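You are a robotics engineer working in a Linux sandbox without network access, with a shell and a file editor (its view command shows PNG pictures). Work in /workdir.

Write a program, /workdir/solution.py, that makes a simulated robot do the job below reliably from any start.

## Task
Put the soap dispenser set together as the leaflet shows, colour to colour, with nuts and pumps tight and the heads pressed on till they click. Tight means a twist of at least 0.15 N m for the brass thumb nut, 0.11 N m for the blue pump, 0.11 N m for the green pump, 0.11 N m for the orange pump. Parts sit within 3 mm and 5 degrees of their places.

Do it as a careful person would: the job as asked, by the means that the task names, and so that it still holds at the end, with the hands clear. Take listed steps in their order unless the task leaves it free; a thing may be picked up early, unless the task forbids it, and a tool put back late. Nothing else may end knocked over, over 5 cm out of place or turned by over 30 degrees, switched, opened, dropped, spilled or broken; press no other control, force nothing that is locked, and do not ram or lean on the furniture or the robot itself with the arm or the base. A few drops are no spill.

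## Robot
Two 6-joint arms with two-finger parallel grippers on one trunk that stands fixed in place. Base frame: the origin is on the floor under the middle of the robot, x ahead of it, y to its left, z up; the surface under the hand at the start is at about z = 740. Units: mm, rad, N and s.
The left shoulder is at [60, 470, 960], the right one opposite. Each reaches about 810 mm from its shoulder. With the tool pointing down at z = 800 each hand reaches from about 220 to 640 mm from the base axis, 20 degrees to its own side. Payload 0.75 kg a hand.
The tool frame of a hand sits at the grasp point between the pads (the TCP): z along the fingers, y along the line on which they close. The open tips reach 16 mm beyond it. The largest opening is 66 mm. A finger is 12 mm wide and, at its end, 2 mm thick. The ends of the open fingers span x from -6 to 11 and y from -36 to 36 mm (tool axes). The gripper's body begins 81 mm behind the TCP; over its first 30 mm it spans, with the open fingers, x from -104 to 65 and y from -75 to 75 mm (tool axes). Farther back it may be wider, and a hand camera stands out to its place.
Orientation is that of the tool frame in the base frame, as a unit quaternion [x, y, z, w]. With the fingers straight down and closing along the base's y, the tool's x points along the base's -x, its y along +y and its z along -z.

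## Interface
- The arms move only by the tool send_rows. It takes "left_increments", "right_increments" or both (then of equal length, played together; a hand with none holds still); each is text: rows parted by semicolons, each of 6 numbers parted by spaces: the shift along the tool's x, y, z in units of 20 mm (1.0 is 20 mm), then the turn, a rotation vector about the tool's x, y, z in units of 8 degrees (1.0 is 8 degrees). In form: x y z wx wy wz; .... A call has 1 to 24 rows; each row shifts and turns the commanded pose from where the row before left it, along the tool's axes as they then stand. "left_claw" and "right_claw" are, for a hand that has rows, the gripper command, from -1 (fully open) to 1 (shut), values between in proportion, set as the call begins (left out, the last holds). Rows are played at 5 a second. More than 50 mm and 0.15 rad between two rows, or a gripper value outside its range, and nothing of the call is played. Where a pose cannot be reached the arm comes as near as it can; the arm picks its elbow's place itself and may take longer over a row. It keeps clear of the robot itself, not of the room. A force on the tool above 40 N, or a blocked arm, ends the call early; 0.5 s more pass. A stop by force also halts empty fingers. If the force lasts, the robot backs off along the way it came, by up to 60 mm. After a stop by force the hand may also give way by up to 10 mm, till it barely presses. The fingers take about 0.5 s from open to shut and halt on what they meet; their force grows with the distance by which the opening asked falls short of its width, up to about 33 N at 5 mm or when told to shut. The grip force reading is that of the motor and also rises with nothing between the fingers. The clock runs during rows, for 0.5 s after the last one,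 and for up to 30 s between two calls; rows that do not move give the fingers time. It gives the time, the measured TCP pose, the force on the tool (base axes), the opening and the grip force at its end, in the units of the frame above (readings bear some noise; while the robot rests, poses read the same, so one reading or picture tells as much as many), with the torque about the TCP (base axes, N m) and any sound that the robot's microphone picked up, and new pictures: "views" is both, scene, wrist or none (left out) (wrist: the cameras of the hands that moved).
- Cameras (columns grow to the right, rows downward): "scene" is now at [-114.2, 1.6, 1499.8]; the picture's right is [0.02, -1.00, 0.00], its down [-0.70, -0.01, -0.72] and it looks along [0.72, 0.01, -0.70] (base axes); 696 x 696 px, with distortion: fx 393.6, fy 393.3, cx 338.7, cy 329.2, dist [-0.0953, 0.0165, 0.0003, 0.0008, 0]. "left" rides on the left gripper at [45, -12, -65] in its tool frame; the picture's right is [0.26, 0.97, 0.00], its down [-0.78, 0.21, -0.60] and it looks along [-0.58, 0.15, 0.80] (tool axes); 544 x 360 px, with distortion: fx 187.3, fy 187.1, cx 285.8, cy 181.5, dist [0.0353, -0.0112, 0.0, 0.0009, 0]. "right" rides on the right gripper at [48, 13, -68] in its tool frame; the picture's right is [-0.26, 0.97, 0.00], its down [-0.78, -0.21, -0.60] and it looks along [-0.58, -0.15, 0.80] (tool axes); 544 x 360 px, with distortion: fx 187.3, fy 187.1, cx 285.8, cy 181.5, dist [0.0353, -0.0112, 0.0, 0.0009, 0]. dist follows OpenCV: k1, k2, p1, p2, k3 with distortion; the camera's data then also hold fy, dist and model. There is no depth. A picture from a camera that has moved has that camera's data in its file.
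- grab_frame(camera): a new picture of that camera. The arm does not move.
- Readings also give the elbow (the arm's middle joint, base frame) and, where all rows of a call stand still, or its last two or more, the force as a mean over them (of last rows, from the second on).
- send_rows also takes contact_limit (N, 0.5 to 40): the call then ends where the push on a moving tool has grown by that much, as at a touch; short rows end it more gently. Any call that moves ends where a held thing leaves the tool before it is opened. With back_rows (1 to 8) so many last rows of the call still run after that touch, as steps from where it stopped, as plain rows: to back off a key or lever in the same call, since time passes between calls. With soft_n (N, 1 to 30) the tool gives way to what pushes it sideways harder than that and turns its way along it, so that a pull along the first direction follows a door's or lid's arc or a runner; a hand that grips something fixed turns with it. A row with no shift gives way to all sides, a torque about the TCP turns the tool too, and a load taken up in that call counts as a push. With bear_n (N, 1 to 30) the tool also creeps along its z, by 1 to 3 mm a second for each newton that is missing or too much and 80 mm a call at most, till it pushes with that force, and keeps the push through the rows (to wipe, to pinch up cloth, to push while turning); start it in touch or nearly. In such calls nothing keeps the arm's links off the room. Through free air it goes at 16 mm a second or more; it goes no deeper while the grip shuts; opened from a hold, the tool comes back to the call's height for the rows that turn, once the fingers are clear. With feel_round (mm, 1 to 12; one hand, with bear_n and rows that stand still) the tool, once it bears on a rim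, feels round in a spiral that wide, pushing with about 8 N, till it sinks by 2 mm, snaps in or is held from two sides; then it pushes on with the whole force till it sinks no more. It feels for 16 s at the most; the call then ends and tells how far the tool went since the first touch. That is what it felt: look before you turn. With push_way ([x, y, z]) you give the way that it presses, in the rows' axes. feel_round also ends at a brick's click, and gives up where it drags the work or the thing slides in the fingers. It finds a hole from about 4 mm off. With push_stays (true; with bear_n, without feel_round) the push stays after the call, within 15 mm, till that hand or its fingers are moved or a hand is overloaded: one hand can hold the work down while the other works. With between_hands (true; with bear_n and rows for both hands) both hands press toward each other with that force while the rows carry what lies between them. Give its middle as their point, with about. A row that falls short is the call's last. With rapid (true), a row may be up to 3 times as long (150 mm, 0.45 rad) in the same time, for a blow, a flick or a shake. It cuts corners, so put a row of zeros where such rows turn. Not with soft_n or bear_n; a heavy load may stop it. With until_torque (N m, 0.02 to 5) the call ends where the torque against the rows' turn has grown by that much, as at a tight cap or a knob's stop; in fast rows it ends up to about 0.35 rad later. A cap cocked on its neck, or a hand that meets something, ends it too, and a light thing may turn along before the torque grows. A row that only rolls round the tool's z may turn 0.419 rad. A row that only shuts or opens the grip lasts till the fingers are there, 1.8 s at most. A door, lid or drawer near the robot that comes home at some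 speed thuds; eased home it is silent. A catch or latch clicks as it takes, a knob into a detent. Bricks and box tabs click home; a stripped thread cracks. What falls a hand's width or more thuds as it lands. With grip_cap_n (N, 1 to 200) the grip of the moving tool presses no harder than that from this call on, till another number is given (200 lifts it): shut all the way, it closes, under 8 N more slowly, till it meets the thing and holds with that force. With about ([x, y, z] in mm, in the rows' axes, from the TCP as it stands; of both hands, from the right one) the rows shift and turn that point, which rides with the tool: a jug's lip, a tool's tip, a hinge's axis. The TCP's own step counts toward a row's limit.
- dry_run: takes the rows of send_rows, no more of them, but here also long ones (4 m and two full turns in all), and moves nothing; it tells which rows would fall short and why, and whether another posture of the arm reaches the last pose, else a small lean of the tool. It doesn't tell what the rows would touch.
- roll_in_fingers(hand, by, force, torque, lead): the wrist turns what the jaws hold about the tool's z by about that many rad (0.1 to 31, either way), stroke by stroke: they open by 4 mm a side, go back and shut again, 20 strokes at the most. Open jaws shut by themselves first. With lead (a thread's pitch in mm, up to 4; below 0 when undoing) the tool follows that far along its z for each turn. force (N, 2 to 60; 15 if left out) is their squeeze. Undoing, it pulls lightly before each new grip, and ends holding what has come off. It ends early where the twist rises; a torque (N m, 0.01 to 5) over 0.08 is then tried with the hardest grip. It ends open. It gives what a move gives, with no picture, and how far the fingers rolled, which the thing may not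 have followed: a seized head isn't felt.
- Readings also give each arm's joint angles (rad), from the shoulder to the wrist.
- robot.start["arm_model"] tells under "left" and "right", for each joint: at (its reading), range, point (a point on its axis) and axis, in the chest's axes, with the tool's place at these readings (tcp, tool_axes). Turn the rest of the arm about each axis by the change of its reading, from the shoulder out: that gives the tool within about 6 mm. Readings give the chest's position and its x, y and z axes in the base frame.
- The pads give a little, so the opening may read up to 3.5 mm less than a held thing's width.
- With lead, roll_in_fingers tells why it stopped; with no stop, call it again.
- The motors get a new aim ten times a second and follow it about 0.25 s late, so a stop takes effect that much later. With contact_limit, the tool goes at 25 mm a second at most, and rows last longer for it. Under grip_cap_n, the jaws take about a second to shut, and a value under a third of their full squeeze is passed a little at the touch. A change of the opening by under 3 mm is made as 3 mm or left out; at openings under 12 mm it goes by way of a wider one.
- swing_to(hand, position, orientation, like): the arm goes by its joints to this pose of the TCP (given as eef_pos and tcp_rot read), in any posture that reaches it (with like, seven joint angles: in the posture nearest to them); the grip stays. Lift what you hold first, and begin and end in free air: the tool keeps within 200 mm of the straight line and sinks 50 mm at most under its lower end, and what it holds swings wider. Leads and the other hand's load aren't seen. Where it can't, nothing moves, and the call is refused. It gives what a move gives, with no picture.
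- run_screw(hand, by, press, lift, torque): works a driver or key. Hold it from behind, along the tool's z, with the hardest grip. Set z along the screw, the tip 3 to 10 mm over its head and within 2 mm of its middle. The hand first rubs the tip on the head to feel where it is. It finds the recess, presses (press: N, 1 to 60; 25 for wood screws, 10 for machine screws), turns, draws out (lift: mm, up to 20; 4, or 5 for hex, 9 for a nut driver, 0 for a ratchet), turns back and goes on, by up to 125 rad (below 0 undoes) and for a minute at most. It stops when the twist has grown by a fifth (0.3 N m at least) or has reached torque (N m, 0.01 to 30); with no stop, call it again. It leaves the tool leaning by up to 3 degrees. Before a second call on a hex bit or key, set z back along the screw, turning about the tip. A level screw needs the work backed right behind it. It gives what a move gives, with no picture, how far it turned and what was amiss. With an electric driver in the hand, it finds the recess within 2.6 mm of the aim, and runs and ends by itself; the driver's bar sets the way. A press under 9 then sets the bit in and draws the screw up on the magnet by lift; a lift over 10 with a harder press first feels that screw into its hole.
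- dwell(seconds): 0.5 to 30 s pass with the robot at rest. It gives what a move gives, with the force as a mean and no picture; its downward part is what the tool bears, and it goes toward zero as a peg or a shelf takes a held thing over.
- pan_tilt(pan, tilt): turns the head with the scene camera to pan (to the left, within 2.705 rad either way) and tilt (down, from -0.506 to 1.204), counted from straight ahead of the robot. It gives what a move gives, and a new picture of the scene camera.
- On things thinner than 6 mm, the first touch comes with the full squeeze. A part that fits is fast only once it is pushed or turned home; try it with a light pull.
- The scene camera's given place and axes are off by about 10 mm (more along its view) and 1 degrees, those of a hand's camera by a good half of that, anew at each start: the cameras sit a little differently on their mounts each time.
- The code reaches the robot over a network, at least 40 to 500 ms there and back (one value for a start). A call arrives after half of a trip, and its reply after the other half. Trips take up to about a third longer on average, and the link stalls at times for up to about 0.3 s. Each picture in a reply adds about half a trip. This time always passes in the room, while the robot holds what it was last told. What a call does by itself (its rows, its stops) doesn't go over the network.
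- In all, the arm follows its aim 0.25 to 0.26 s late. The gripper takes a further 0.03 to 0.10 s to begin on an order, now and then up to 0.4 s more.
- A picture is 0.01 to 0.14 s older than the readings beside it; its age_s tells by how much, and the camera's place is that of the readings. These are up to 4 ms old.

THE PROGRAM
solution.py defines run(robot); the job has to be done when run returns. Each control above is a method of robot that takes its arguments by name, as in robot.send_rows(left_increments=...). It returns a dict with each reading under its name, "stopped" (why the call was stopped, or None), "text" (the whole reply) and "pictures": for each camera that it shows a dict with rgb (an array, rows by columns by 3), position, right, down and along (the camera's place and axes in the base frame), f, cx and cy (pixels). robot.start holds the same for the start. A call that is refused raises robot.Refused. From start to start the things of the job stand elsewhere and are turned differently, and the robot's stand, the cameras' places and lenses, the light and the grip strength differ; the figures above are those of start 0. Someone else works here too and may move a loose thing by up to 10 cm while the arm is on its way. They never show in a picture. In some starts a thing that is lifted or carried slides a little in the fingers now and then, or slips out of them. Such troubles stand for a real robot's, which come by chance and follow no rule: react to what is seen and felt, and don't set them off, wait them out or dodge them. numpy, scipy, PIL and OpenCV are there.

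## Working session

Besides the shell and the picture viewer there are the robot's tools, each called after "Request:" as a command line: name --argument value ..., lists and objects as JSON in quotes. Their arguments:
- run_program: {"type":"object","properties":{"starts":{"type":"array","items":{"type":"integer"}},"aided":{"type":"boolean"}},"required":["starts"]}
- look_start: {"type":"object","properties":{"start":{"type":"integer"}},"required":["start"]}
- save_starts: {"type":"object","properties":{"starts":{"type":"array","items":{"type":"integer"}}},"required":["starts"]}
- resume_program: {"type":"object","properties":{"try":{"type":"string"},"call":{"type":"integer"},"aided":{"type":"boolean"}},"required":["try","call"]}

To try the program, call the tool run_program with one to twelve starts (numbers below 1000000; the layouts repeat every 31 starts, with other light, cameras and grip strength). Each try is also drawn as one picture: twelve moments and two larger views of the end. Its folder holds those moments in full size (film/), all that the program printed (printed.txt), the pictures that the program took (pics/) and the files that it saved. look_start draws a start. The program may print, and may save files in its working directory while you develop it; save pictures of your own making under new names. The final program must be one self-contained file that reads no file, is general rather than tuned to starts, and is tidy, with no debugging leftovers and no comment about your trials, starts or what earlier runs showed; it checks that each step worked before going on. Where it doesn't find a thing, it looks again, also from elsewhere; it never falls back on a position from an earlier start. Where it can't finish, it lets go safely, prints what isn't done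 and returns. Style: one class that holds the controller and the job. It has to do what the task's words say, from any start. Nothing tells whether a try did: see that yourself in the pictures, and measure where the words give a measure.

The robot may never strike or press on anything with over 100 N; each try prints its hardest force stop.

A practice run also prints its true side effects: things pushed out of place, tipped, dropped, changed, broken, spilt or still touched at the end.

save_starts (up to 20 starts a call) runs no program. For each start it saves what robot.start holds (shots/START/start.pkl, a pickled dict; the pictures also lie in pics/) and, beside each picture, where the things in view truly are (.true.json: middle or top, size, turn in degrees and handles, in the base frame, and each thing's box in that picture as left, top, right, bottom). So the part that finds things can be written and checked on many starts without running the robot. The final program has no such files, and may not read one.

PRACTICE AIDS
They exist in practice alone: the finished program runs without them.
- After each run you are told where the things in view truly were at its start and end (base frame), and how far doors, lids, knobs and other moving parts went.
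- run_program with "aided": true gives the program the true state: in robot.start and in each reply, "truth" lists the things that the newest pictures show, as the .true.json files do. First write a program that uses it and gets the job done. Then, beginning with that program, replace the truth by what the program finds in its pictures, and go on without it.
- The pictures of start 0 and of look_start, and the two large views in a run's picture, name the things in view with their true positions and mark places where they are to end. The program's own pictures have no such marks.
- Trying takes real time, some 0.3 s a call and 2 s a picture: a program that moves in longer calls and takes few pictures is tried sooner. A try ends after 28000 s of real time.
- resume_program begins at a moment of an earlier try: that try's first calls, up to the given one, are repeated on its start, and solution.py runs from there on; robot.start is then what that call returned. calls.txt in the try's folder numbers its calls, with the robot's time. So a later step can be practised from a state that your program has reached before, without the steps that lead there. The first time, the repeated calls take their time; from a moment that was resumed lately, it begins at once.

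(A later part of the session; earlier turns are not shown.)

```bash
cd /workdir && sed -n 1,203p src/e_motion.py; cat src/f_survey.py
```

```text
# --------------------------------------------------------------- the program

STIFFNESS = np.array([72.0, 230, 260, 80, 90, 10.4])
SAG = np.array([0, 3.0, 2.15, 8, 8, 0]) / 1000
FRICTION = np.array([2.3, 3.8, 3.3, 3, 3.3, 2.6]) / 1000
FRICTION_UNDER_LOAD = 0.0015
ROW_UNITS = np.r_[[20.0] * 3, [np.radians(8)] * 3]
BAR_WEIGHT, FULL_GRIP = 2.8, 200
NO_PUSH = np.zeros(6)
ORDER = ([f"{colour} bottle" for colour in COLOURS[::-1]] + ["neck bar", "left nut", "right nut"]
         + [f"{colour} {kind}" for kind in ("pump", "head") for colour in COLOURS])

# Heights above its seat at which a part hovers, between which it is stirred, and at which it has surely entered.
Mouth = namedtuple("Mouth", "hover upper lower entered")
MOUTHS = {"bottle": Mouth(27, 15, 15, 8), "bar": Mouth(29, 21, 5, 6.5), "nut": Mouth(11, 5, 5, 3),
          "pump": Mouth(15, 5, 5, 5), "head": Mouth(8, 2, 2, 0.7)}
# Heights of a pump above its seat with the tube's tip over the neck, past its rim, past the bar's level and deep inside,
# each with the share of a trial's offset that is kept there.
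TUBE_LEVELS = {116: 1, 101: 1, 78: 1, 50: 0.5, 26: 0}
# The offsets at which the tube is tried, across and along the fingers' closing line; it is least sure across it.
TUBE_TRIALS = ((0, 0), (8, 0), (-8, 0), (0, 7), (0, -7), (16, 0), (-16, 0), (9, 7), (-9, -7), (9, -7), (-9, 7), (24, 0), (-24, 0))
# How far apart a part is tried, and how it is stirred: the radius and rounds of a spiral, a turn,
# and the pushes (N) during it and after it.
Stir = namedtuple("Stir", "apart radius rounds turn push shove")
STIRS = {"bottle": Stir(2, 2.0, 1, 0.04, 0, 0), "bar": Stir(0.7, 4.0, 2, 0.035, 0, 0), "nut": Stir(1, 2.5, 2, 0, 2.5, 3),
         "pump": Stir(1, 1.8, 1, 0, 0, 0), "head": Stir(1, 2.0, 1, 0, 2.5, 9)}
# Where a part enters by little, the top of its counterpart is felt first: how far aside, and how high above the seat.
RIMS = {"nut": (5.0, 6.0), "head": (6.0, 3.0)}
# A thread's travel and pitch, the grips (N) that run it down and tighten it, and the twist (N m) to reach.
THREADS = {"nut": Record(travel=6.5, pitch=1.0, light=12, firm=18, firmest=30, tight=0.2),
           "pump": Record(travel=4.4, pitch=3.0, light=9, firm=15, firmest=24, tight=0.15)}
SNUG, LONG_STROKE, SHORT_STROKE = 0.06, 3.3, 0.8
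BOTTLE_PLAY = np.radians(5.5)
SNAP_TRAVEL, SNAP_FORCES, HOME_FORCE = 9.0, (25, 30, 35, 38), 20
# How far a fixture may be dragged out of the way at a time, and how far off it may be left.
DRAGS = {"pump holder": Record(distances=(20, 40, 70, 110, 160), leeway=30), "stand": Record(distances=(16, 28, 40), leeway=38)}
# Heights at which a part that has got away may have come to lie: on the stand's base, on a bottle, on the bar.
LEDGES = (TABLE + 30, TABLE + 70, TABLE + 113)
CREEP = 10.0
Setback = RuntimeError


class Assembler:
    """Holds the controller, what is known of the table, and the job."""

    def __init__(self, robot):
        self.robot = robot
        self.reading = robot.start
        self.arms = {}
        for hand in HANDS:
            q = self.read_joints(hand)
            self.arms[hand] = Record(offset=np.zeros(6), mount=MOUNTS[hand], aim=q - SAG * gravity_torque(hand, q),
                                     goal=q, drag=np.zeros(6), push=np.zeros(6),
                                     held=None, grip=None, hold=None, sight=None, blocked=[])
        self.things, self.homes, self.area = {}, {}, None
        self.fitted, self.fast, self.done, self.lost = [], set(), set(), set()
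        self.sunk, self.dragged, self.searched, self.knocked = dict.fromkeys(ORDER, 0.0), {}, set(), set()
        self.trying, self.failed = None, []
        self.floor = TABLE + 125

    # ---- moving the arms

    def read_joints(self, hand):
        """The motors' angles, refined by the finer reading of the tool's place."""
        q = np.delete(np.array(self.reading[hand + "_joint angles"], float), 2)
        place = forward(hand, q)[:3, 3]
        J = jacobian(hand, q, place)[:3]
        return q + J.T @ np.linalg.solve(J @ J.T + 2e4 * np.eye(3), self.reading[hand + "_eef_pos"] - place)

    def joints(self, hand):
        return self.read_joints(hand) + self.arms[hand].offset

    def tool(self, hand):
        return forward(hand, self.joints(hand))

    def target(self, hand):
        return forward(hand, self.arms[hand].goal)

    def gap(self, hand):
        return float(self.reading[hand + "_finger_gap"])

    def note(self, reply):
        if "time" in reply:
            self.reading = reply
        return reply

    def command_for(self, hand, q):
        """The motors' aim that brings the soft joints to q, against weight, friction and the wanted push."""
        arm = self.arms[hand]
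        wrench = arm.push + np.r_[0, 0, BAR_WEIGHT * (arm.held == "neck bar"), 0, 0, 0]
        torque = jacobian(hand, q, apply(forward(hand, q), PAD)).T @ (wrench * [0.001, 0.001, 0.001, 1, 1, 1])
        load = gravity_torque(hand, q)
        friction = FRICTION + FRICTION_UNDER_LOAD * np.abs(load - torque)
        return q - arm.offset - SAG * load + arm.drag * friction + torque / STIFFNESS

    def note_stop(self, hand):
        """A stop leaves the motors aiming at about where the arm has got to; the next swing makes that exact."""
        arm = self.arms[hand]
        arm.goal, arm.drag, arm.push = self.joints(hand), np.zeros(6), np.zeros(6)
        arm.aim = self.command_for(hand, arm.goal)

    def send(self, hand, aims, **options):
        """Plays a list of the motors' aims; a stop is a setback, unless it is the one on torque that was asked for."""
        arm = self.arms[hand]
        poses = [forward(hand, aim) for aim in [arm.aim] + aims]
        rows = []
        for before, after in zip(poses, poses[1:]):
            step = to_vector(inverse(before) @ after)
            parts = int(max(np.linalg.norm(step[:3]) / 48, np.linalg.norm(step[3:]) / 0.145)) + 1
            marks = [between(before, after, k / parts) for k in range(parts + 1)]
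            rows += [to_vector(inverse(a) @ b) / ROW_UNITS for a, b in zip(marks, marks[1:])]
        arm.aim = aims[-1]
        for first in range(0, len(rows), 24):
            text = "; ".join(" ".join(f"{value:.5f}" for value in row) for row in rows[first:first + 24])
            reply = self.note(self.robot.send_rows(**{hand + "_increments": text}, **options))
            if reply["stopped"] or "out of reach" in reply["text"]:
                self.note_stop(hand)
                if "torque grew" in (reply["stopped"] or ""):
                    break
                raise Setback(f"the {hand} arm stopped: {reply['stopped'] or 'out of reach'}")
        return reply

    def play(self, hand, path, push=None, **options):
        """Moves through joint angles; a push (N and N m, base axes) is given for each of them or for the last."""
        arm = self.arms[hand]
        pushes = arm.push if push is None else np.array(push, float)
        if pushes.ndim == 1:
            pushes = np.linspace(arm.push, pushes, len(path) + 1)[1:]
        aims = []
        for q, arm.push in zip(path, pushes):
            arm.drag = np.clip(arm.drag + (q - arm.goal) / 0.0012, -1, 1)
            arm.goal = q
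            aims.append(self.command_for(hand, q))
        return self.send(hand, aims, **options)

    def follow(self, hand, poses, **options):
        path = joint_path(hand, poses, self.arms[hand].goal, JOINT_SPARE)
        if path is None:
            raise Setback(f"the {hand} arm can't follow its way")
        return self.play(hand, path, **options)

    def slide(self, hand, T, step=20.0, **options):
        """Moves the tool along a straight line."""
        return self.follow(hand, straight(self.target(hand), T, step), **options)

    def settle(self, hand):
        """Corrects what the soft joints fell short, by their readings; much of that means an obstacle."""
        arm = self.arms[hand]
        extra = np.zeros(6)
        for count in range(4):
            miss = np.linalg.norm((apply(self.target(hand), PAD) - apply(self.tool(hand), PAD)) * [1, 1, 0.6])
            if miss < 1.2 or count == 3:
                break
            short = arm.goal - self.joints(hand)
            extra = (extra + 0.5 * np.clip(short, -0.008, 0.008)) * (arm.drag * np.sign(short) > 0.9)
            arm.drag = np.clip(short / 0.002, -1, 1)
            self.send(hand, [self.command_for(hand, arm.goal) + extra])
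        if miss > 5:
            raise Setback(f"something is in the {hand} hand's way")

    def swing(self, hand, q):
        """Goes by the joints, in shorter swings if need be; this also sets the commanded pose anew."""
        arm = self.arms[hand]
        length = np.abs((q - arm.goal) * SWEEP).max()
        if length < 1:
            arm.drag = np.clip((q - self.joints(hand)) / 0.002, -1, 1)
            aim = self.command_for(hand, q)
            T = forward(hand, aim)
            try:
                reply = self.note(self.robot.swing_to(
                    hand=hand, position=T[:3, 3].tolist(), like=np.insert(aim, 2, 0).tolist(),
                    orientation=Rotation.from_matrix(T[:3, :3]).as_quat().tolist()))
            except self.robot.Refused as refusal:
                if length < 0.08:
                    raise Setback(f"the {hand} arm can't swing: {refusal}") from None
            else:
                arm.aim, arm.goal = aim, q
                if reply["stopped"]:
                    self.note_stop(hand)
                    raise Setback(f"the {hand} arm stopped: {reply['stopped']}")
                return
        halfway = [arm.goal + share * (q - arm.goal) for share in (0.5, 0.35, 0.65)]
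        self.swing(hand, max(halfway, key=lambda stop: min(abs(stop[4]), 0.3)))
        self.swing(hand, q)

    def set_gap(self, hand, gap, rows=2, **options):
        claw = float(np.clip(1 - 2 * gap / OPEN, -1, 1))
        return self.send(hand, [self.arms[hand].aim] * rows, **{hand + "_claw": claw}, **options)

    def look(self, hand):
        """A new view of a hand's camera, with the fingers blanked out."""
        arm = self.arms[hand]
        view = new_view(self.send(hand, [arm.aim], views="wrist")["pictures"][hand], arm.mount)
        paint(view.hidden, view, finger_ends(self.gap(hand)).pieces + finger_roots(self.gap(hand)), np.eye(4))
        view.hidden = cv2.dilate(view.hidden, np.ones((7, 7), np.uint8))
        view.hand, view.joints = hand, self.read_joints(hand)
        view.T = camera_pose(view, arm.offset, arm.mount)
        if self.gap(hand) > OPEN - 3:
            arm.sight = Record(K=view.K, lens=view.lens, hidden=view.hidden)
        if arm.held:
            self.measure_grip(hand, view)
        return view


    # ---- finding the stand, calibrating and surveying

    def find_stand(self):
        """Finds the stand roughly with the head's camera."""
        for pan, tilt in ((0, 0.85), (0.3, 0.75), (-0.3, 0.75)):
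            picture = self.note(self.robot.pan_tilt(pan=pan, tilt=tilt))["pictures"]["scene"]
            axes = np.array([picture[name] for name in ("right", "down", "along")]).T
            view = new_view(picture, pose(axes, picture["position"]), near=False)
            fit = find_plate([view], STAND, TABLE, *WORKSPACE)
            if fit.share > 0.4:
                self.things["stand"] = Record(shape=STAND, T=fit.T)
                self.things["leaflet"] = Record(shape=LEAFLET, T=find_leaflet([view], fit.T))
                return
        raise Setback("the stand is not to be seen")

    def view_stand(self, hand, count=10):
        """Views of the stand from postures that differ as much as they can, each with the stand's edges in it."""
        stand = self.things["stand"].T
        target = apply(stand, (0, -40 * MIRROR[hand], 30))
        poses = aimed_at(target, 215, range(-180, 180, 20), (5, 20, 35, 50), range(-180, 180, 45))
        q, cost = rate(hand, poses, hand_balls(OPEN), self.obstacles(), self.floor, least=25)
        q, poses = q[cost < 3], poses[cost < 3]
        marks = np.c_[q * [5, 3, 3, 0.8, 1.5, 0.7], 3 * poses[:, :2, 2]]
        chosen = [np.argmax(np.linalg.norm(marks - marks.mean(0), axis=1))]
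        while len(chosen) < count:
            chosen.append(np.argmax(np.linalg.norm(marks[:, None] - marks[chosen], axis=2).min(1)))
        views = []
        for view in self.tour(hand, q[chosen]):
            rough = max((fit_shape([view], STAND, lambda x: nudged(T, x), (12, 12, 12, 0.05, 0.05, 0.05), (9, 6, 4, 3, 2))
                         for T in plate_guesses([view], STAND, TABLE, stand[:2, 3], (70, 70))), key=lambda fit: fit.share)
            view.match = match_edges(view, STAND, rough.T, 2) if rough.share > 0.35 else None
            views.append(view)
        return views

    def tour(self, hand, stops):
        """Views from postures, the nearest one next; those that can't be got at are left out."""
        stops = list(stops)
        while stops:
            q = stops.pop(np.argmin([np.abs((q - self.arms[hand].goal) * SWEEP).sum() for q in stops]))
            try:
                self.travel(hand, q)
            except Setback:
                continue
            yield self.look(hand)

    def calibrate(self, views):
        """Fits both arms' joint offsets and camera mounts, and the stand's pose, to views of the stand."""
        first = self.things["stand"].T
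        fingers = {hand: match_fingers([view for view in views if view.hand == hand], MOUNTS[hand]) for hand in HANDS}

        def unpack(x):
            return ({hand: (x[at:at + 6], nudged(MOUNTS[hand], x[at + 6:at + 12])) for hand, at in zip(HANDS, (3, 15))},
                    nudged(first, np.r_[x[:2], 0, 0, 0, x[2]]))

        def gaps(x):
            arms, stand = unpack(x)
            return np.concatenate([edge_gaps(view.match, inverse(camera_pose(view, *arms[view.hand])) @ stand)
                                   for view in views if view.match]
                                  + [edge_gaps(fingers[hand], inverse(arms[hand][1])) for hand in HANDS])

        spread = np.r_[25, 25, 0.03, np.tile([0.018, 0.008, 0.008, 0.05, 0.03, 0.035, 6, 5, 6, 0.008, 0.008, 0.008], 2)]
        x = zero = np.zeros(len(spread))
        for tolerance, reach in ((30, 0), (8, 0), (3, 4), (1.5, 2), (1.0, 2), (0.8, 0)):
            x = robust_fit(gaps, x, zero, spread, tolerance)
            arms, stand = unpack(x)
            for view in views if reach else ():
                view.T = camera_pose(view, *arms[view.hand])
                view.match = match_edges(view, STAND, stand, reach)
        for hand, arm in self.arms.items():
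            arm.goal = arm.goal - arm.offset + arms[hand][0]
            arm.offset, arm.mount = arms[hand]
        leaflet = self.things["leaflet"]
        self.things["stand"].T, leaflet.T = stand, stand @ inverse(first) @ leaflet.T
        return min(fit_level([view for view in views if view.hand == hand], STAND, stand, reaches=(2,)).share
                   for hand in HANDS)

    def view_table(self, hand, cells, count, distances=(190, 230)):
        """Views that between them show points on the table from near by, from above and more than once."""
        sight = self.arms[hand].sight
        poses = []
        for spot in cells[np.linspace(0, len(cells) - 1, min(len(cells), 14)).astype(int)]:
            toward = np.degrees(np.arctan2(*(spot - SHOULDER[hand])[1::-1]))
            poses += [aimed_at(spot, distance, toward + np.array([0, 30, -30]), range(0, 61, 15),
                               (0, 60, -60, 120, -120, 160, -160)) for distance in distances]
        poses = np.vstack(poses)
        q, cost = rate(hand, poses, hand_balls(OPEN), self.obstacles(), self.floor, least=25)
        able = np.argsort(cost)[:min(np.isfinite(cost).sum(), 700)]
        quality = np.zeros((len(able), len(cells)))
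        tall = [thing for thing in self.obstacles() if thing.shape.high[2] > 100]
        for row, T in zip(quality, poses[able]):
            sight.T = T @ self.arms[hand].mount
            rays = sight.T[:3, 3] - cells
            distance = np.linalg.norm(rays, axis=1)
            shown = in_sight(sight, project(sight, cells), 20) & (rays @ sight.T[:3, 2] < 0)
            shown[shown] = unobstructed(sight, cells[shown], tall, 8)
            row[:] = shown * np.clip(2 - distance / 280, 0, 1) * np.minimum(1.2 * rays[:, 2] / distance, 1)
        need, stops = np.ones(len(cells)), []
        for _ in range(min(count, len(able))):
            best = np.argmax(quality @ need / (1 + 0.04 * cost[able]))
            stops.append(q[able[best]])
            need *= 1 - 0.65 * quality[best]
            quality[np.linalg.norm(poses[able, :3, 3] - poses[able[best], :3, 3], axis=1) < 30] *= 0.5
        return list(self.tour(hand, stops))

    def view_area(self, centre, reach, count):
        """Views of a stretch of the table, each empty hand taking its own side."""
        cells = level_grid(centre, reach, TABLE + 12, 40).reshape(-1, 3)
        views = []
        for hand in [hand for hand in HANDS if not self.arms[hand].held]:
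            side = cells if self.arms[OTHER[hand]].held else cells[MIRROR[hand] * cells[:, 1] < 30]
            if len(side) > len(cells) / 4:
                self.set_gap(hand, OPEN)
                views += self.view_table(hand, side, count)
        return views

    def place(self, name, T):
        """Notes where a thing is; what is fitted to the stand goes with it, and can't be far from its seat."""
        motion = T @ inverse(self.things[name].T)
        self.things[name].T = T
        for other in self.fitted if name == "stand" else ():
            moved = motion @ self.things[other].T
            off = (moved[:3, 3] - apply(T, (0, *SEATS[other]))) * [1, 1, 0]
            self.things[other].T = shifted(moved, np.clip(off, -4, 4) - off)

    def looks_of(self, name):
        """The shape in which a thing shows, the stand with what is fixed on it, and the things that may hide it."""
        parts = [part for part in self.fitted if name == "stand" and part not in self.lost and SHAPES[part].kind != "head"
                 and (part in self.fast or SHAPES[part].kind not in THREADS)]
        bare = SHAPES[name] if name in SHAPES else self.things[name].shape
        return (stand_with(*((part, self.sunk[part]) for part in parts)) if parts else bare,
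                self.obstacles(name, *self.lost, *parts))

    def locate(self, name, views, centre, reach, floors=(None,)):
        """Finds a thing in views of a stretch of the table, a part also on floors above it; False if it doesn't show."""
        shape, others = self.looks_of(name)
        if shape.kind in RESTING and shape is not BAR:
            fit = max(filter(None, (find_part(views, shape, others, centre, reach, floor) for floor in floors)),
                      key=lambda fit: fit.score, default=None)
            found = fit is not None and fit.score > (0.4 if floors[0] else 0.3)
        else:
            heights = (TABLE + REST.high[2], TABLE) if shape is BAR else (TABLE,)
            fit = max((find_plate(views, shape, height, centre, reach, others) for height in heights),
                      key=lambda fit: fit.share)
            found = fit.share > (0.55 if shape is BAR else 0.35)
        if found:
            self.things.setdefault(name, Record(shape=SHAPES[name], T=fit.T))
            self.place(name, fit.T)
        return found

    def is_on_seat(self, name, views):
        """Whether a part that was last seen by its seat is there still, seated or perched on the mouth.

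        One that has been made fast can't have left; nor can the bar or a bottle once a nut is tight.
        """
        if name not in ORDER or not self.homes or self.support_of(name) not in ["stand"] + self.fitted:
            return False
        thing, seat = self.things[name], self.seat_of(name)
        if np.linalg.norm((thing.T - seat)[:2, 3]) > 40:
            return False
        last, views = thing.T, best_views(views, apply(seat, thing.shape.middle), 4)
        turn = heading(inverse(seat) @ last) if thing.shape.kind == "head" else 0
        thing.T = seat @ pose(rot_z(turn), -self.sunk[name] * UP)
        locked = name in self.fast or (self.fast and thing.shape.kind in ("bar", "bottle"))
        if (views and self.sits(name, views)) or locked:
            self.fitted += [name] * (name not in self.fitted)
            thing.T = self.upright(name)
            return True
        thing.T = last
        if name in self.fitted:
            self.fitted.remove(name)
            self.done.discard(name)
        return bool(views) and self.refit(name, views, (5, 5, 8, 0.15, 0.15, 0.15), 0.55).seen

    def search(self, name):
        """Looks for a thing where it was last seen, then all over the table, and also on top of other things."""
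        areas = [(*WORKSPACE, 11), (WORKSPACE[0], np.add(WORKSPACE[1], 40), 14)]
        if name in self.things:
            thing = self.things[name]
            areas.insert(0, (apply(thing.T, thing.shape.middle)[:2], (130, 130), 5))
        views = []
        self.floor = TABLE + SHAPES[name].high[2]
        for centre, reach, count in areas:
            views += self.view_area(centre, reach, count)
            if views and (self.is_on_seat(name, views) or self.locate(name, views, centre, reach)
                          or (count > 5 and self.locate(name, views, centre, reach, LEDGES))):
                self.lost.discard(name)
                self.searched.add(name)
                self.floor = TABLE
                return
        self.floor = TABLE
        raise Setback(f"the {name} is not to be found")

    def survey(self):
        """Calibrates the arms and finds all things on the table."""
        for hand in HANDS:
            self.set_gap(hand, OPEN)
            self.park(hand)
        self.find_stand()
        views = []
        for hand in HANDS:
            views += self.view_stand(hand)
        if self.calibrate(views) < 0.4:
            raise Setback("the arms and the stand don't agree")
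        views += self.view_area(*WORKSPACE, 11)
        self.things["leaflet"].T = find_leaflet(views, self.things["stand"].T)
        missing = [name for name in list(SHAPES)[1:] if not self.locate(name, views, *WORKSPACE)]
        toppled = [name for name, thing in self.things.items() if lean(thing.T) > 45 and thing.shape.kind != "pump"]
        for name in missing + toppled:
            self.search(name)
        self.things["rest"] = Record(shape=REST, T=shifted(self.things["neck bar"].T, -REST.high[2] * UP))
        self.things["left nut"], self.things["right nut"] = sorted(
            (self.things["left nut"], self.things["right nut"]), key=lambda nut: -nut.T[1, 3])
        self.homes = {name: thing.T for name, thing in self.things.items()}
        self.area = ConvexHull([apply(thing.T, thing.shape.middle)[:2] for thing in self.obstacles("leaflet")]).equations
        self.floor = TABLE
```

```bash
cd /workdir && cat src/g_handling.py
```

```text
    # ---- taking things up and putting them down

    def refit(self, name, views, spread=None, least=0.35):
        """Fits a thing anew to views from near by; the fit says whether it is seen about where it was thought to be."""
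        thing = self.things[name]
        if spread is None and (thing.shape.kind not in RESTING or thing.shape is BAR):
            spread = (4, 4, 0.8, 0.002, 0.002, 0.02)
        T = thing.T
        if name in self.fitted:
            T = self.upright(name)
        elif thing.shape.kind not in RESTING:
            T = pose(rot_z(heading(T)), np.r_[T[:2, 3], TABLE])
        shape, blockers = self.looks_of(name)

        def fit_from(start):
            return fit_part(views, shape, start, spread, reaches=(9, 6, 4, 3, 2), blockers=blockers)

        fit, nudges, bonus = fit_from(T), [], 0.03
        if name == "stand" and 0.1 < fit.share < 0.5:
            nudges, bonus = [np.r_[way, 0, 0, turn] for way in ring(8, 8, 0, sides=6) for turn in (0.025, -0.025)], 0.12
        elif shape.kind == "head" and name in self.fitted:
            nudges = [np.r_[np.zeros(5), turn] for turn in (0.11, -0.11)]
        rivals = [fit] + [fit_from(nudged(T, nudge)) for nudge in nudges]
        fit = max(rivals, key=lambda rival: rival.share + bonus * (rival is rivals[0]))
        fit.seen = fit.share > least
        if fit.seen:
            self.place(name, fit.T)
        return fit

    def upright(self, name):
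        """The pose of a fitted part, level and at the height that its seat gives it."""
        T = self.things[name].T
        return pose(rot_z(heading(T)), np.r_[T[:2, 3], self.seat_of(name)[2, 3] - self.sunk[name]])

    def glimpse(self, name, views):
        """Refits a thing, and first the stand if it is fitted to that."""
        if name not in self.fitted:
            return self.refit(name, views)
        stand, fit = self.refit("stand", views), self.refit(name, views, (2, 2, 2, 0.01, 0.01, 0.1))
        fit.absent = stand.absent
        return fit

    def sight(self, name, views):
        """Refits a thing that has to be there.

        The stand may be hidden once it has been looked for; a part that has stirred may have toppled.
        """
        fit = self.glimpse(name, views)
        if name in ["stand"] + self.fitted:
            there = fit.seen or ("stand" in self.searched and not fit.absent)
        else:
            stirred = name in ORDER and (fit.share < 0.55 or np.linalg.norm(fit.x[:3]) > 6)
            there = fit.seen and not (stirred and name not in self.searched)
        if not there:
            self.lost.update([name] + ["stand"] * (name in self.fitted))
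            raise Setback(f"the {name} isn't as it was")

    def peek(self, hand, name, view):
        """A view from a little aside, where the held part hides less of a thing.

        The arm isn't stretched for it: there the friction of its joints reads as a great force, which stops it.
        """
        thing, T, q = self.things[name], self.target(hand), self.arms[hand].goal

        def shown(way):
            moved = Record(**{**vars(view), "T": shifted(view.T, way)})
            return len(outline(moved, thing.shape, thing.T, self.obstacles(name))[0]) / (np.linalg.norm(way) + 100)

        for way in sorted((way for far in (65, 100) for way in ring(far, far, 10, sides=8)), key=shown, reverse=True):
            aside = way_out(hand, q, self.balls(hand), self.obstacles(), [[way]])
            if aside and aside.q[2] > min(q[2] - 0.05, 0.95):
                self.slide(hand, shifted(T, way), 12)
                view = self.look(hand)
                self.slide(hand, T, 12)
                break
        return view

    def ranked(self, moves):
        """Moves from the best to the worst; those like one that has gone wrong cost more."""
        for move in moves:
            move.cost += 3 * sum(move.hand == bad.hand and np.abs(move.q - bad.q).max() < 0.35 for bad in self.failed)
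        return sorted(moves, key=lambda move: move.cost)

    def reach_for(self, name, move):
        """Brings the open hand round a thing, correcting by sight."""
        hand, thing, self.trying = move.hand, self.things[name], move
        self.set_gap(hand, move.opening)
        self.travel(hand, move.entry.q)
        views = [self.look(hand)]
        self.sight(name, views)
        for stop in move.entry.stops[-2::-1]:
            self.slide(hand, thing.T @ inverse(move.T) @ stop, 10)
            views.append(self.look(hand))
            self.sight(name, views)
        for other, neighbour in self.things.items():
            near = np.linalg.norm(apply(neighbour.T, neighbour.shape.corners) - thing.T[:3, 3], axis=1).min() < 110
            if near and other not in (name, "leaflet", *self.fitted) and name not in self.fitted:
                self.refit(other, views, least=0.5)
        way = straight(self.target(hand), thing.T @ move.grasp, 8)
        if clearance(hand_balls(move.opening), np.array(way), self.obstacles()).min() < 0.3:
            raise Setback(f"there is no room to take the {name} that way")
        self.follow(hand, way)
        self.settle(hand)

    def take(self, name, move):
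        """Grips a thing and measures how it sits in the fingers."""
        hand, arm, thing = move.hand, self.arms[move.hand], self.things[name]
        self.reach_for(name, move)
        self.set_gap(hand, 0, grip_cap_n=FULL_GRIP)
        arm.held, arm.grip = name, inverse(self.tool(hand)) @ thing.T
        arm.grip[1, 3] -= apply(arm.grip, apply(move.grasp, PAD))[1]
        arm.hold = Record(move=move, grip=arm.grip, swell=None, unseen=0)
        return self.look(hand)

    def pick_up(self, name, move):
        self.take(name, move)
        self.withdraw(move.hand)
        self.look_at_hold(move.hand, self.arms[move.hand].grip)

    def let_go(self, hand):
        """Takes the strain off the arm and opens the fingers."""
        arm = self.arms[hand]
        self.place(arm.held, self.tool(hand) @ arm.grip)
        arm.held = None
        self.play(hand, [self.joints(hand)] * 2, push=NO_PUSH)
        self.set_gap(hand, arm.hold.move.opening)

    def give_up_hold(self, hand):
        """Marks a hold as unfit for seating, so that the part is taken anew; False if that was tried often enough."""
        move = self.arms[hand].hold.move
        if not move.fits or len(self.failed) > 3:
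            return False
        move.fits = False
        self.failed.append(move)
        return True

    def look_at_hold(self, hand, grip):
        """A new view; it is a setback if the held part has slipped far from a grip, or its hold can't be trusted."""
        view, arm = self.look(hand), self.arms[hand]
        slid = np.linalg.norm(apply(arm.grip @ arm.hold.move.grasp, PAD) - PAD)
        if (arm.hold.unseen > 1 or slid > 7.5) and self.give_up_hold(hand):
            raise Setback(f"the {arm.held} isn't held well enough")
        slip = to_vector(pose(None, -PAD) @ arm.grip @ inverse(grip) @ pose(None, PAD))
        if np.linalg.norm(slip[:3]) > 7 or np.linalg.norm(slip[3:]) > 0.2:
            raise Setback(f"the {arm.held} has slipped in the fingers")
        return view

    def hold_table(self, hand, grip):
        """A grip of the held part, as a table of grasps."""
        arm = self.arms[hand]
        row = Record(**{**vars(arm.hold.move), "pose": inverse(grip), "cost": 0})
        return table_of(self.things[arm.held].shape.kind, [row])

    def stopover(self, hand, later=None):
        """The best way to lay the held part down, to be taken up anew or later on.

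        A pump that is held by its tube droops, and is righted by the table.
        """
        arm = self.arms[hand]
        thing, things, taken = self.things[arm.held], self.obstacles(), arm.hold.move
        hold = self.hold_table(hand, inverse(taken.grasp) if taken.width < 5 else arm.grip)
        if thing.shape is BAR:
            places = [(0, self.homes[arm.held])]
        else:
            places = free_places(thing.shape, taken.T, things + (later or []), self.area)
        fittings = fitting_costs(thing.shape, self.goals(arm.held), later or things)
        stops = stopovers(thing.shape, places, [(hand, hold, 0)], fittings, later or things)
        return first_free(self.ranked(put_moves(hand, hold, stops, things, 40, DETOUR)), thing.shape, things)

    def lay_down(self, hand, move):
        """Lays the held part down; with no move for it, back where it was taken from."""
        arm = self.arms[hand]
        move = self.trying = move or arm.hold.move
        name, thing, grip = arm.held, self.things[arm.held], arm.grip
        self.travel(hand, move.lift.q)
        self.look_at_hold(hand, grip)
        tool = move.T @ move.grasp
        floor, lowest = (apply(T, thing.shape.corners)[:, 2].min() for T in (move.T, tool @ arm.grip))
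        with suppress(Setback):
            for stop in move.lift.stops[-2::-1]:
                self.slide(hand, stop, 10)
            self.slide(hand, shifted(tool, (np.clip(max(floor, TABLE) - lowest, -5, 8) - 1.5) * UP), 6)
        if np.linalg.norm((self.tool(hand) - tool)[:3, 3]) > 25:
            raise Setback(f"the {name} can't be laid down there")
        self.let_go(hand)
        thing.T = move.T
        self.lost.add(name)
        self.withdraw(hand)
        self.search(name)

    # ---- fitting the parts

    def support_of(self, name):
        colour, kind = name.split()
        return {"pump": colour + " bottle", "head": colour + " pump"}.get(kind, "stand")

    def seat_of(self, name):
        """Where a part sits before it is tightened or pressed; pumps and heads go by what bears them."""
        seat = self.things["stand"].T @ pose(None, (0, *SEATS[name]))
        support = self.support_of(name)
        if support in self.fitted:
            bearer = self.things[support]
            seat[:2, 3] = apply(bearer.T, (0, 0, bearer.shape.high[2]))[:2]
        return seat

    def goals(self, name):
        """The poses in which a part may be seated, each with a cost. A head can be turned to the front afterwards."""
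        seat = self.seat_of(name)
        if SHAPES[name].kind != "head":
            return [(0, seat)]
        return [(abs(turn) / 150 + 1.5 * (turn != 0), seat @ pose(rot_z(np.radians(180 + turn))))
                for turn in range(-180, 180, 30)]

    def fitting(self, hand):
        """The best way to bring the held part down onto its seat."""
        name = self.arms[hand].held
        hold, lift = self.hold_table(hand, self.arms[hand].grip), LIFT[SHAPES[name].kind]
        for move in self.ranked(put_moves(hand, hold, self.goals(name), self.obstacles(), lift, hold.fitting)):
            tool = forward(hand, move.q)
            move.rise = joint_path(hand, straight(tool, shifted(tool, (lift + 10) * UP), 15), move.q)
            if move.rise:
                return move
        return None

    def seated(self, hand):
        """The tool's pose with the held part on its seat."""
        arm = self.arms[hand]
        return self.seat_of(arm.held) @ arm.hold.on_seat @ inverse(arm.grip)

    def off_seat(self, hand):
        """How far the held part is from its seat."""
        return ((self.tool(hand) - self.seated(hand)) @ self.arms[hand].grip)[:3, 3]

    def peck(self, hand, goal, mouth, stir):
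        """Lifts the tool, lowers it toward a goal, stirs, and lowers it on."""
        start, above, below = self.target(hand), shifted(goal, mouth.hover * UP), shifted(goal, mouth.lower * UP)
        stops = [start, shifted(start, max(above[2, 3] - start[2, 3], 0) * UP), above, shifted(goal, mouth.upper * UP)]
        poses = [T for a, b, step in zip(stops, stops[1:], (6, 8, 3)) for T in straight(a, b, step)]
        pushes = [0] * len(poses)
        for a in np.arange(1, 8 * stir.rounds + 1) * np.pi / 4:
            level, width = between(stops[-1], below, a / (2 * np.pi * stir.rounds)), min(a / (9 * stir.rounds - 7.5), 1)
            poses.append(shifted(turned_about(level, apply(goal, PAD), width * stir.turn * np.sin(2 * a)),
                                 width * stir.radius * np.array([np.cos(a), np.sin(a), 0])))
            pushes.append(stir.push)
        poses += [below] * 2 if stir.shove else straight(below, shifted(below, -3 * UP), 3)
        pushes += [stir.shove] * (len(poses) - len(pushes))
        self.follow(hand, poses, push=np.outer(pushes, [0, 0, -1, 0, 0, 0]))

    def hover(self, hand, height):
        """Holds the part over its seat and looks at both."""
        arm = self.arms[hand]
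        self.slide(hand, shifted(self.seated(hand), height * UP), 8, push=NO_PUSH)
        arm.hold.views = arm.hold.views[-2:] + [self.look_at_hold(hand, arm.hold.planned)]
        self.glimpse(self.support_of(arm.held), arm.hold.views)

    def lower_tube(self, hand):
        """Feels for the neck with a pump's tube, which is only in it if nothing stops it or holds it aside."""
        top, across = max(TUBE_LEVELS), self.target(hand)[:3, 1] * [1, 1, 0]
        for count, (ahead, aside) in enumerate(TUBE_TRIALS):
            if count % 3 == 0:
                self.hover(hand, top)
            trial = ahead * np.cross(across, UP) + aside * across
            for height, share in TUBE_LEVELS.items():
                aim = height * UP + share * trial
                self.slide(hand, shifted(self.seated(hand), aim), 5)
                miss = self.off_seat(hand) - aim
                if height < top and (miss[2] > 4.5 or np.linalg.norm(miss) > 6):
                    self.slide(hand, shifted(self.seated(hand), trial + top * UP), 8)
                    break
            else:
                return
        raise Setback("the tube doesn't find the neck")

    def enter(self, hand):
        """Feels for the mouth that the held part has to pass, along a widening spiral, and sets the part home."""
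        arm = self.arms[hand]
        kind = SHAPES[arm.held].kind
        mouth, stir = MOUTHS[kind], STIRS[kind]
        hover, upper, _, entered = mouth
        for count in range(15):
            if count % 4 == 0:
                self.hover(hand, hover)
            if count % 4 == 0 and kind in RIMS:
                aside, top = RIMS[kind]
                goal = self.seated(hand)
                self.peck(hand, shifted(goal, aside * (-1) ** (count // 4) * goal[:3, 1]), mouth, stir._replace(rounds=0))
                arm.hold.on_seat[2, 3] = np.clip(arm.hold.on_seat[2, 3] + self.off_seat(hand)[2] - top, -3.5, 4.5)
            way = np.array([np.cos(2.4 * count), np.sin(2.4 * count), 0])
            self.peck(hand, shifted(self.seated(hand), stir.apart * np.sqrt(count) * way), mouth, stir)
            if entered < self.off_seat(hand)[2] < min(upper, entered + 7) and not stir.shove:
                self.slide(hand, shifted(self.seated(hand), self.off_seat(hand) * [1, 1, 0] + (entered - 5) * UP), 4)
            if self.off_seat(hand)[2] < entered:
                break
        else:
            raise Setback(f"the {arm.held} doesn't go in")
        for _ in range(3):
            self.slide(hand, shifted(self.seated(hand), self.off_seat(hand) * [1, 1, 0] - 2.5 * UP), 4, push=NO_PUSH)
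            if self.off_seat(hand)[2] < 2:
                break
            self.peck(hand, self.target(hand), Mouth(0, 0, 0, 0), stir)

    def seat(self, name, move):
        """Sets the held part on its counterpart, by sight and by feel. A head stays in the fingers to be pressed on."""
        hand, arm, kind, self.trying = move.hand, self.arms[move.hand], SHAPES[name].kind, move
        hold, support = arm.hold, self.support_of(name)
        spin = pose(rot_z(heading(inverse(self.seat_of(name)) @ move.T)))
        hold.on_seat, hold.planned = spin.copy(), arm.grip
        self.travel(hand, move.rise[-1])
        hold.views = [self.look_at_hold(hand, hold.planned)]
        if kind == "bar" or not self.glimpse(support, hold.views).seen:
            hold.views.append(self.peek(hand, support, hold.views[0]))
            self.sight(support, hold.views)
        try:
            if kind == "pump":
                self.lower_tube(hand)
            self.enter(hand)
        except Setback:
            self.lost.add("stand")
            self.give_up_hold(hand)
            rise = forward(hand, move.rise[-1])[2, 3] - self.target(hand)[2, 3]
            self.slide(hand, shifted(self.target(hand), rise * UP), 8, push=NO_PUSH)
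            raise
        self.fitted.append(name)
        self.things[name].T, self.sunk[name] = self.seat_of(name) @ spin, 0.0
        if kind != "head" or move.width != TURNED_WIDTH[kind] or lean(self.tool(hand)) < 115:
            self.let_go(hand)
            self.things[name].T = self.seat_of(name) @ spin
            self.leave(hand, name)

    def sits(self, name, views, least=0.4):
        """Whether a part is seen to sit upright in its place."""
        self.refit("stand", views)
        fit = self.refit(name, views, (2, 2, 4, 0.03, 0.03, 0.1), least)
        off = fit.T[:3, 3] - self.seat_of(name)[:3, 3] + self.sunk[name] * UP
        highest = max(MOUTHS[SHAPES[name].kind].entered, 5)
        return fit.seen and np.abs(off[:2]).max() < 6 and -8 < off[2] < highest and lean(fit.T) < 6

    def leave(self, hand, name):
        """Draws the open hand back from a fitted part, and checks that it sits right."""
        self.withdraw(hand)
        if not self.sits(name, [self.look(hand)], 0.5):
            self.lost.update((name, "stand"))
            raise Setback(f"the {name} doesn't seem to sit right")
        self.things[name].T = self.upright(name)

    # ---- turning and pressing

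    def swing_round(self, hand, axis, angle, step=0.14, **options):
        """Turns the tool about the vertical through a point, and tells how far it got."""
        start = self.target(hand)
        turns = np.linspace(0, angle, int(abs(angle) / step) + 2)[1:]
        self.follow(hand, [turned_about(start, axis, turn) for turn in turns], **options)
        return angle / 2 + wrap(heading(self.target(hand) @ inverse(start)) - angle / 2)

    def best_turn(self, name, angles):
        thing, things = self.things[name], self.obstacles(name)
        move = first_free(self.ranked(turn_moves(thing.shape, thing.T, angles, things)), thing.shape, things, False)
        if move is None:
            raise Setback(f"no hand can turn the {name}")
        return move

    def tighten(self, name):
        """Runs a nut or pump down with a light grip till it is snug, then turns it firmly till it twice holds the twist."""
        thing, thread = self.things[name], THREADS[SHAPES[name].kind]
        move = self.best_turn(name, [-LONG_STROKE])
        hand, firm = move.hand, thread.firm
        snug, proofs, turned = False, 0, 0.0
        self.reach_for(name, move)
        while turned < 4 * np.pi * thread.travel / thread.pitch + 6 * SHORT_STROKE:
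            self.centre_on(name, move)
            self.set_gap(hand, 0, grip_cap_n=firm if snug else thread.light)
            gap = self.gap(hand)
            if gap < move.width - 6:
                self.lost.update((name, "stand"))
                raise Setback(f"the fingers miss the {name}")
            angle = self.swing_round(hand, thing.T[:3, 3], max(move.angle, -SHORT_STROKE) if snug else move.angle,
                                     SHORT_STROKE / 23.5 if snug else 0.14, until_torque=thread.tight if snug else SNUG)
            stopped, turned = bool(self.reading["stopped"]), turned - angle
            self.sunk[name] = min(self.sunk[name] - angle * thread.pitch / (2 * np.pi), thread.travel)
            far_down = self.sunk[name] > 0.8 * thread.travel
            held = stopped or (far_down and self.gap(hand) < gap - 1.2)
            if snug and not stopped:
                firm = min(1.25 * firm, thread.firmest)
            proofs = proofs + held if snug else 0
            snug = held or (snug and far_down)
            self.set_gap(hand, move.opening)
            if stopped:
                self.swing(hand, self.joints(hand))
            if proofs == 2:
                if self.sunk[name] < thread.travel / 3 and not self.failed:
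                    raise Setback(f"the {name} stops too early")
                self.fast.add(name)
                self.sunk[name] = thread.travel
                return self.leave(hand, name)
            self.swing_round(hand, thing.T[:3, 3], -angle)
        raise Setback(f"the {name} doesn't get tight")

    def centre_on(self, name, move):
        """Sets the open hand on a part's axis, a little toward where the stand began, so that it doesn't wander."""
        hand, thing = move.hand, self.things[name]
        self.glimpse(name, [self.look(hand)])
        thing.T = pose(move.T[:3, :3], self.upright(name)[:3, 3])
        home = apply(self.homes["stand"], (0, *SEATS[name])) - thing.T[:3, 3]
        self.slide(hand, shifted(thing.T @ move.grasp, np.clip(0.25 * home, -2, 2) * [1, 1, 0]), 5)
        self.settle(hand)

    def askew(self, name):
        """The turn that brings a head's spout to the front."""
        return wrap(heading(self.things["stand"].T) + np.pi - heading(self.things[name].T))

    def press_on(self, name):
        """Presses a seated head down till it clicks, in the grip that it came in or in a new one."""
        for _ in range(3):
            if not self.holder_of(name):
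                self.take(name, self.best_turn(name, [0.2, -0.2]))
            hand = self.holder_of(name)
            if any(self.press(hand, force) for force in SNAP_FORCES):
                self.fast.add(name)
                self.sunk[name] = SNAP_TRAVEL
            self.swing(hand, self.joints(hand))
            self.let_go(hand)
            self.leave(hand, name)
            if name in self.fast:
                return
        raise Setback(f"the {name} doesn't click")

    def face_front(self, name):
        """Turns a head's spout to the front, and presses it right down, where it can't stand askew."""
        thing = self.things[name]
        for count in range(7):
            angle = self.askew(name)
            ways = [way + np.sign(way) * 2 * BOTTLE_PLAY for way in (angle, angle - 2 * np.pi * np.sign(angle))]
            move = self.best_turn(name, ways)
            hand = move.hand
            self.take(name, move)
            self.swing_round(hand, thing.T[:3, 3], move.angle)
            self.refit("stand", [self.look(hand)])
            squared = abs(self.askew(name)) < 0.3
            if squared:
                self.press(hand, HOME_FORCE)
                squared = self.square_up(hand, name) or count > 2
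            self.let_go(hand)
            self.leave(hand, name)
            if squared and abs(self.askew(name)) < np.radians(3):
                return
        raise Setback(f"the {name} doesn't face the front")

    def square_up(self, hand, name):
        """Gives a held head its last turns; False if the hand strayed in them, which makes the bottle bind.

        The bottle goes along as far as its play in the well lets it. So the turns take it to the end of that play,
        and from there to the middle.
        """
        self.slide(hand, self.tool(hand))
        side, places = np.sign(self.askew(name)), []
        for beyond in (-2.5 * side * BOTTLE_PLAY, side * BOTTLE_PLAY, 0):
            self.swing_round(hand, self.things[name].T[:3, 3], self.askew(name) + beyond, 0.04)
            self.refit("stand", [self.look(hand)])
            places.append(apply(self.tool(hand), PAD)[:2])
        return np.linalg.norm(np.ptp(places, axis=0)) < 5.5

    def press(self, hand, force):
        """Presses straight down and eases off again in one move; True if that made a click."""
        pushes = np.outer([0.2, 0.4, 0.6, 0.7, 0.8, 0.9, 1, 1, 1, 0.8, 0.6, 0.4, 0.2, 0, 0], [0, 0, -force, 0, 0, 0])
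        down = joint_path(hand, [shifted(self.tool(hand), -3 * UP)], self.arms[hand].goal)
        try:
            self.play(hand, down * len(pushes), push=pushes)
        except Setback as setback:
            print(setback)
        return "snap" in self.reading["text"]
```

```bash
cd /workdir && cat src/h_job.py src/z_run.py
```

```text
    # ---- the job

    def holder_of(self, name):
        return next((hand for hand, arm in self.arms.items() if arm.held == name), None)

    def best_pick(self, name, later=None):
        thing, things = self.things[name], self.obstacles(name)
        return first_free(self.ranked(pick_moves(thing.shape, thing.T, self.goals(name), things, later, self.area)),
                          thing.shape, things)

    def fetch(self, name, later=None):
        """Gets a part into a hand, unless it is in one."""
        for _ in range(5):
            if self.holder_of(name):
                return self.holder_of(name)
            self.look_after_knocks()
            move = self.best_pick(name, later)
            if move:
                self.pick_up(name, move)
            else:
                self.make_way(name)
        raise Setback(f"the {name} can't be got at")

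    def note_knocks(self):
        """Notes whether the pump holder is close to a hand after a setback, and so may have been pushed."""
        name = "pump holder"
        for hand in HANDS if self.homes else ():
            if clearance(self.balls(hand), self.tool(hand)[None], [self.things[name]], floor=0, ample=60)[0] < 60:
                self.dragged.setdefault(name, self.things[name].T)
                self.knocked.add(name)

    def look_after_knocks(self):
        while self.knocked:
            self.search(self.knocked.pop())

    def make_way(self, name):
        """Looks again at a part that the hands can't get at, or else moves the thing that keeps them from it."""
        if name not in self.searched:
            return self.search(name)
        thing = self.things[name]
        costs = {}
        for other in [other for other in ORDER + list(DRAGS) if other != name and other not in self.fitted]:
            room = clearance(part_balls(thing.shape), thing.T[None], [self.things[other]], floor=0, ample=140)[0]
            if room < 140:
                cost = min(pick_cost(thing.shape, thing.T, self.obstacles(name, other)), 50)
                costs[other] = cost + room / 30 + 10 * (other in self.searched)
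        for other in sorted(costs, key=costs.get):
            if other in DRAGS:
                move = self.best_drag(other, self.freeing_goals(other, name))
                if move:
                    return self.clear_and_drag(other, move)
            elif costs[other] < 60 and self.best_pick(other, self.obstacles(other)):
                return self.set_aside(other, self.obstacles(other))
        self.rake(name)

    def rake(self, name):
        """Draws a part out of a tight place with the fingertips."""
        thing, things = self.things[name], self.obstacles(name)
        move = first_free(self.ranked(rake_moves(thing.shape, thing.T, things)), thing.shape, things, False)
        if move is None:
            raise Setback(f"the {name} can't be got at")
        hand = move.hand
        self.reach_for(name, move)
        self.lost.add(name)
        touch = shifted(self.target(hand), -RAKE.hover * UP)
        self.slide(hand, touch, 3, push=[0, 0, -move.push, 0, 0, 0])
        self.slide(hand, shifted(touch, move.way), 5)
        self.slide(hand, shifted(touch, move.way + 2 * RAKE.hover * UP), 6, push=NO_PUSH)
        thing.T = shifted(thing.T, move.way)
        self.withdraw(hand)
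        self.search(name)

    def after_drag(self, name, goal, part):
        """A part's pose and the things around it, once a fixture has been dragged to a goal."""
        fixture = self.things[name]
        motion = goal @ inverse(fixture.T)
        after = {key: Record(shape=other.shape, T=motion @ other.T) if key == name or rides_on(fixture, other) else other
                 for key, other in self.things.items()}
        return after.pop(part).T, list(after.values())

    def clear_and_drag(self, name, move):
        """Drags a fixture out of the way; but first sets aside a part that it would shut in."""
        for part in [part for part in ORDER if part not in self.fitted]:
            thing, (T, later) = self.things[part], self.after_drag(name, move.goal, part)
            if (pick_cost(thing.shape, T, later) > max(pick_cost(thing.shape, thing.T, self.obstacles(part)) + 2, 6)
                    and self.best_pick(part, later)):
                return self.set_aside(part, later)
        self.dragged.setdefault(name, self.things[name].T)
        return self.drag(name, move)

    def freeing_goals(self, name, part):
        """Where to drag a fixture so that a part can be taken, the best place first."""
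        fixture, goals = self.things[name], []
        for far in DRAGS[name].distances:
            for goal in drag_goals(fixture, far):
                inside = (self.area[:, :2] @ goal[:2, 3] + self.area[:, 2]).max() < 70
                if inside and sweeps_clear(fixture, goal, self.obstacles(name)):
                    cost = pick_cost(SHAPES[part], *self.after_drag(name, goal, part))
                    goals.append((cost + far / 50 + 2 * abs(heading(goal @ inverse(fixture.T))), goal))
            if sum(cost < 6 for cost, _ in goals) > 2:
                break
        return [goal for cost, goal in sorted(goals, key=lambda entry: entry[0])[:25] if np.isfinite(cost)]

    def best_drag(self, name, goals):
        """The grasp that drags a fixture to the first of some goals that an arm can bring it to."""
        fixture, things = self.things[name], self.obstacles(name)
        for goal in goals:
            move = first_free(self.ranked(drag_moves(fixture, goal, things)), fixture.shape, things, False)
            if move:
                move.goal = goal
                return move
        return None

    def drag(self, name, move):
        """Drags a fixture over the table, with what lies on it."""
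        hand, fixture = move.hand, self.things[name]
        riders = [key for key in ORDER if key not in self.fitted and rides_on(fixture, self.things[key])]
        self.take(name, move)
        start, hold = fixture.T, inverse(fixture.T) @ self.target(hand)
        goal = pose(rot_z(heading(move.goal @ inverse(start))) @ start[:3, :3], np.r_[move.goal[:2, 3], start[2, 3]])
        self.lost.update([name] + riders)
        self.follow(hand, [T @ hold for T in straight(start, goal, 6)])
        behind = apply(self.target(hand), PAD) - apply(self.tool(hand), PAD)
        self.slide(hand, shifted(self.target(hand), behind * [1, 1, 0]), 4)
        self.let_go(hand)
        for key in riders:
            self.things[key].T = fixture.T @ inverse(start) @ self.things[key].T
        self.withdraw(hand)
        for key in [name] + riders:
            self.search(key)
        self.homes[name] = fixture.T

    def put_back(self, name):
        """Drags a fixture that has been moved back to where it stood, if need be in stages."""
        self.look_after_knocks()
        fixture, home = self.things[name], self.dragged[name]

        def astray(T):
            return max(np.linalg.norm((home - T)[:2, 3]) / DRAGS[name].leeway,
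                       abs(wrap(heading(home) - heading(T), np.pi)) / np.radians(18))

        for _ in range(5):
            if astray(fixture.T) < 1:
                return
            goals = [goal for far in DRAGS[name].distances for goal in drag_goals(fixture, far)]
            if fixture.shape is not STAND:
                turn = wrap(heading(home) - heading(fixture.T), np.pi)
                back = nudged(fixture.T, np.r_[(home - fixture.T)[:2, 3], 0, 0, 0, turn])
                goals += [shifted(back, way) for way in [0, *ring(10, 10, 0, sides=8), *ring(22, 22, 0, sides=8)]]
            nearer = [goal for goal in sorted(goals, key=astray)[:60] if astray(goal) < astray(fixture.T) - 0.25]
            move = self.best_drag(name, (goal for goal in nearer if sweeps_clear(fixture, goal, self.obstacles(name))))
            if move is None:
                break
            self.drag(name, move)
        raise Setback(f"the {name} can't be put back")

    def set_aside(self, name, later):
        hand = self.fetch(name, later)
        move = self.stopover(hand, later)
        self.lay_down(hand, move)
        if move is None:
            raise Setback(f"there is no place for the {name}")

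    def by_its_turn(self, name):
        """The things around a part when its turn comes, with the stand having crept toward it."""
        off = apply(inverse(self.things["stand"].T), self.things[name].T[:3, 3])
        creep = self.things["stand"].T[:3, :3] @ unit(np.r_[off[0], off[1] - np.clip(off[1], -160, 160), 0]) * CREEP
        places = {key: min(self.goals(key), key=lambda goal: goal[0])[1] for key in ORDER[:ORDER.index(name)]}
        places["stand"] = self.things["stand"].T
        return [Record(shape=other.shape, T=shifted(places[key], creep)) if key in places else other
                for key, other in self.things.items() if key != name]

    def keep_in_reach(self, name):
        """Moves a part that would be hard to get at when its turn comes."""
        thing, later = self.things[name], self.by_its_turn(name)
        now = pick_cost(thing.shape, thing.T, self.obstacles(name))
        if self.holder_of(name) or pick_cost(thing.shape, thing.T, later) > np.clip(now + 3, 8, 12):
            self.set_aside(name, later)

    def fit(self, name):
        """Seats a part, by way of the table where the first grip won't do, and makes it fast.

        An earlier part that has been knocked off its seat comes first.
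        """
        for earlier in ORDER[:ORDER.index(name)]:
            if earlier not in self.fitted:
                self.empty_hands(earlier)
                self.fit(earlier)
        for count in range(5):
            if name in self.fitted:
                break
            hand = self.fetch(name)
            direct = self.fitting(hand)
            detour = None if direct and direct.cost < DETOUR + 5 else self.stopover(hand)
            if direct and (detour is None or direct.cost < detour.cost + DETOUR * count):
                self.seat(name, direct)
            else:
                self.lay_down(hand, detour)
                self.failed += [] if detour else [self.trying]
        if name not in self.fitted:
            raise Setback(f"the {name} can't be brought to its place")
        kind = SHAPES[name].kind
        if kind in THREADS and name not in self.fast:
            self.tighten(name)
        if kind == "head" and name not in self.fast:
            self.press_on(name)
        if kind == "head":
            self.face_front(name)
        self.done.add(name)

    def free_hands(self):
        """Notes what isn't held any more, lets go of what is fixed, and draws the hands back from it."""
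        for hand, arm in self.arms.items():
            if np.abs(arm.goal - PARKED).max() < 0.1 and not arm.held:
                continue
            self.play(hand, [self.joints(hand)] * 3, push=NO_PUSH)
            if arm.held:
                self.place(arm.held, self.tool(hand) @ arm.grip)
                if self.is_empty(hand):
                    self.lost.add(arm.held)
                    arm.held = None
                elif arm.held in self.fitted or arm.held not in ORDER:
                    self.let_go(hand)
            if not arm.held and self.gap(hand) < 32:
                self.set_gap(hand, self.gap(hand) + SLACK)
            self.swing(hand, self.joints(hand))
            if clearance(self.balls(hand), self.target(hand)[None], self.obstacles())[0] < 15:
                self.withdraw(hand)

    def empty_hands(self, kept=None):
        for hand, arm in self.arms.items():
            if arm.held not in (None, kept):
                self.lay_down(hand, self.stopover(hand))

    def recover(self, subject=None):
        """After a setback: gets the hands clear, looks for what has got away, and puts down all but the step's subject."""
        self.note_knocks()
        self.free_hands()
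        if "neck bar" in self.lost:
            self.lost.update(["stand"] + self.fitted)
        for name in sorted(self.lost, key=list(SHAPES).index):
            self.search(name)
        self.empty_hands(subject)

    def attempt(self, step, *arguments):
        """Runs a step, and after a setback again."""
        self.failed, self.searched = [], set()
        for count in range(8):
            self.trying = None
            try:
                if count:
                    self.recover(*arguments)
                return step(*arguments)
            except (Setback, ValueError, LookupError, self.robot.Refused) as setback:
                print(setback)
                reason = str(setback)
                self.failed += [self.trying] if self.trying else []
        raise Setback(reason)

    def assemble(self):
        self.attempt(self.survey)
        for name in ORDER[4:]:
            self.attempt(self.keep_in_reach, name)
        for name in ORDER:
            self.attempt(self.fit, name)

    def rest_arms(self):
        self.empty_hands()
        for hand in HANDS:
            self.park(hand)

    def work(self):
        """Does the job; where it can't, it leaves all in a safe state and says what is left."""
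        left = []
        try:
            self.assemble()
        except Setback as setback:
            left.append(f"{setback}; not fitted: " + ", ".join(name for name in ORDER if name not in self.done))
            self.lost.clear()
            with suppress(Setback):
                self.free_hands()
        for step in [(self.rest_arms,)] + [(self.put_back, name) for name in self.dragged] + [(self.rest_arms,)]:
            try:
                self.attempt(*step)
            except Setback as setback:
                left.append(str(setback))
        print("Not done: " + "; ".join(left) if left else "The set is put together.")


def run(robot):
    Assembler(robot).work()
```

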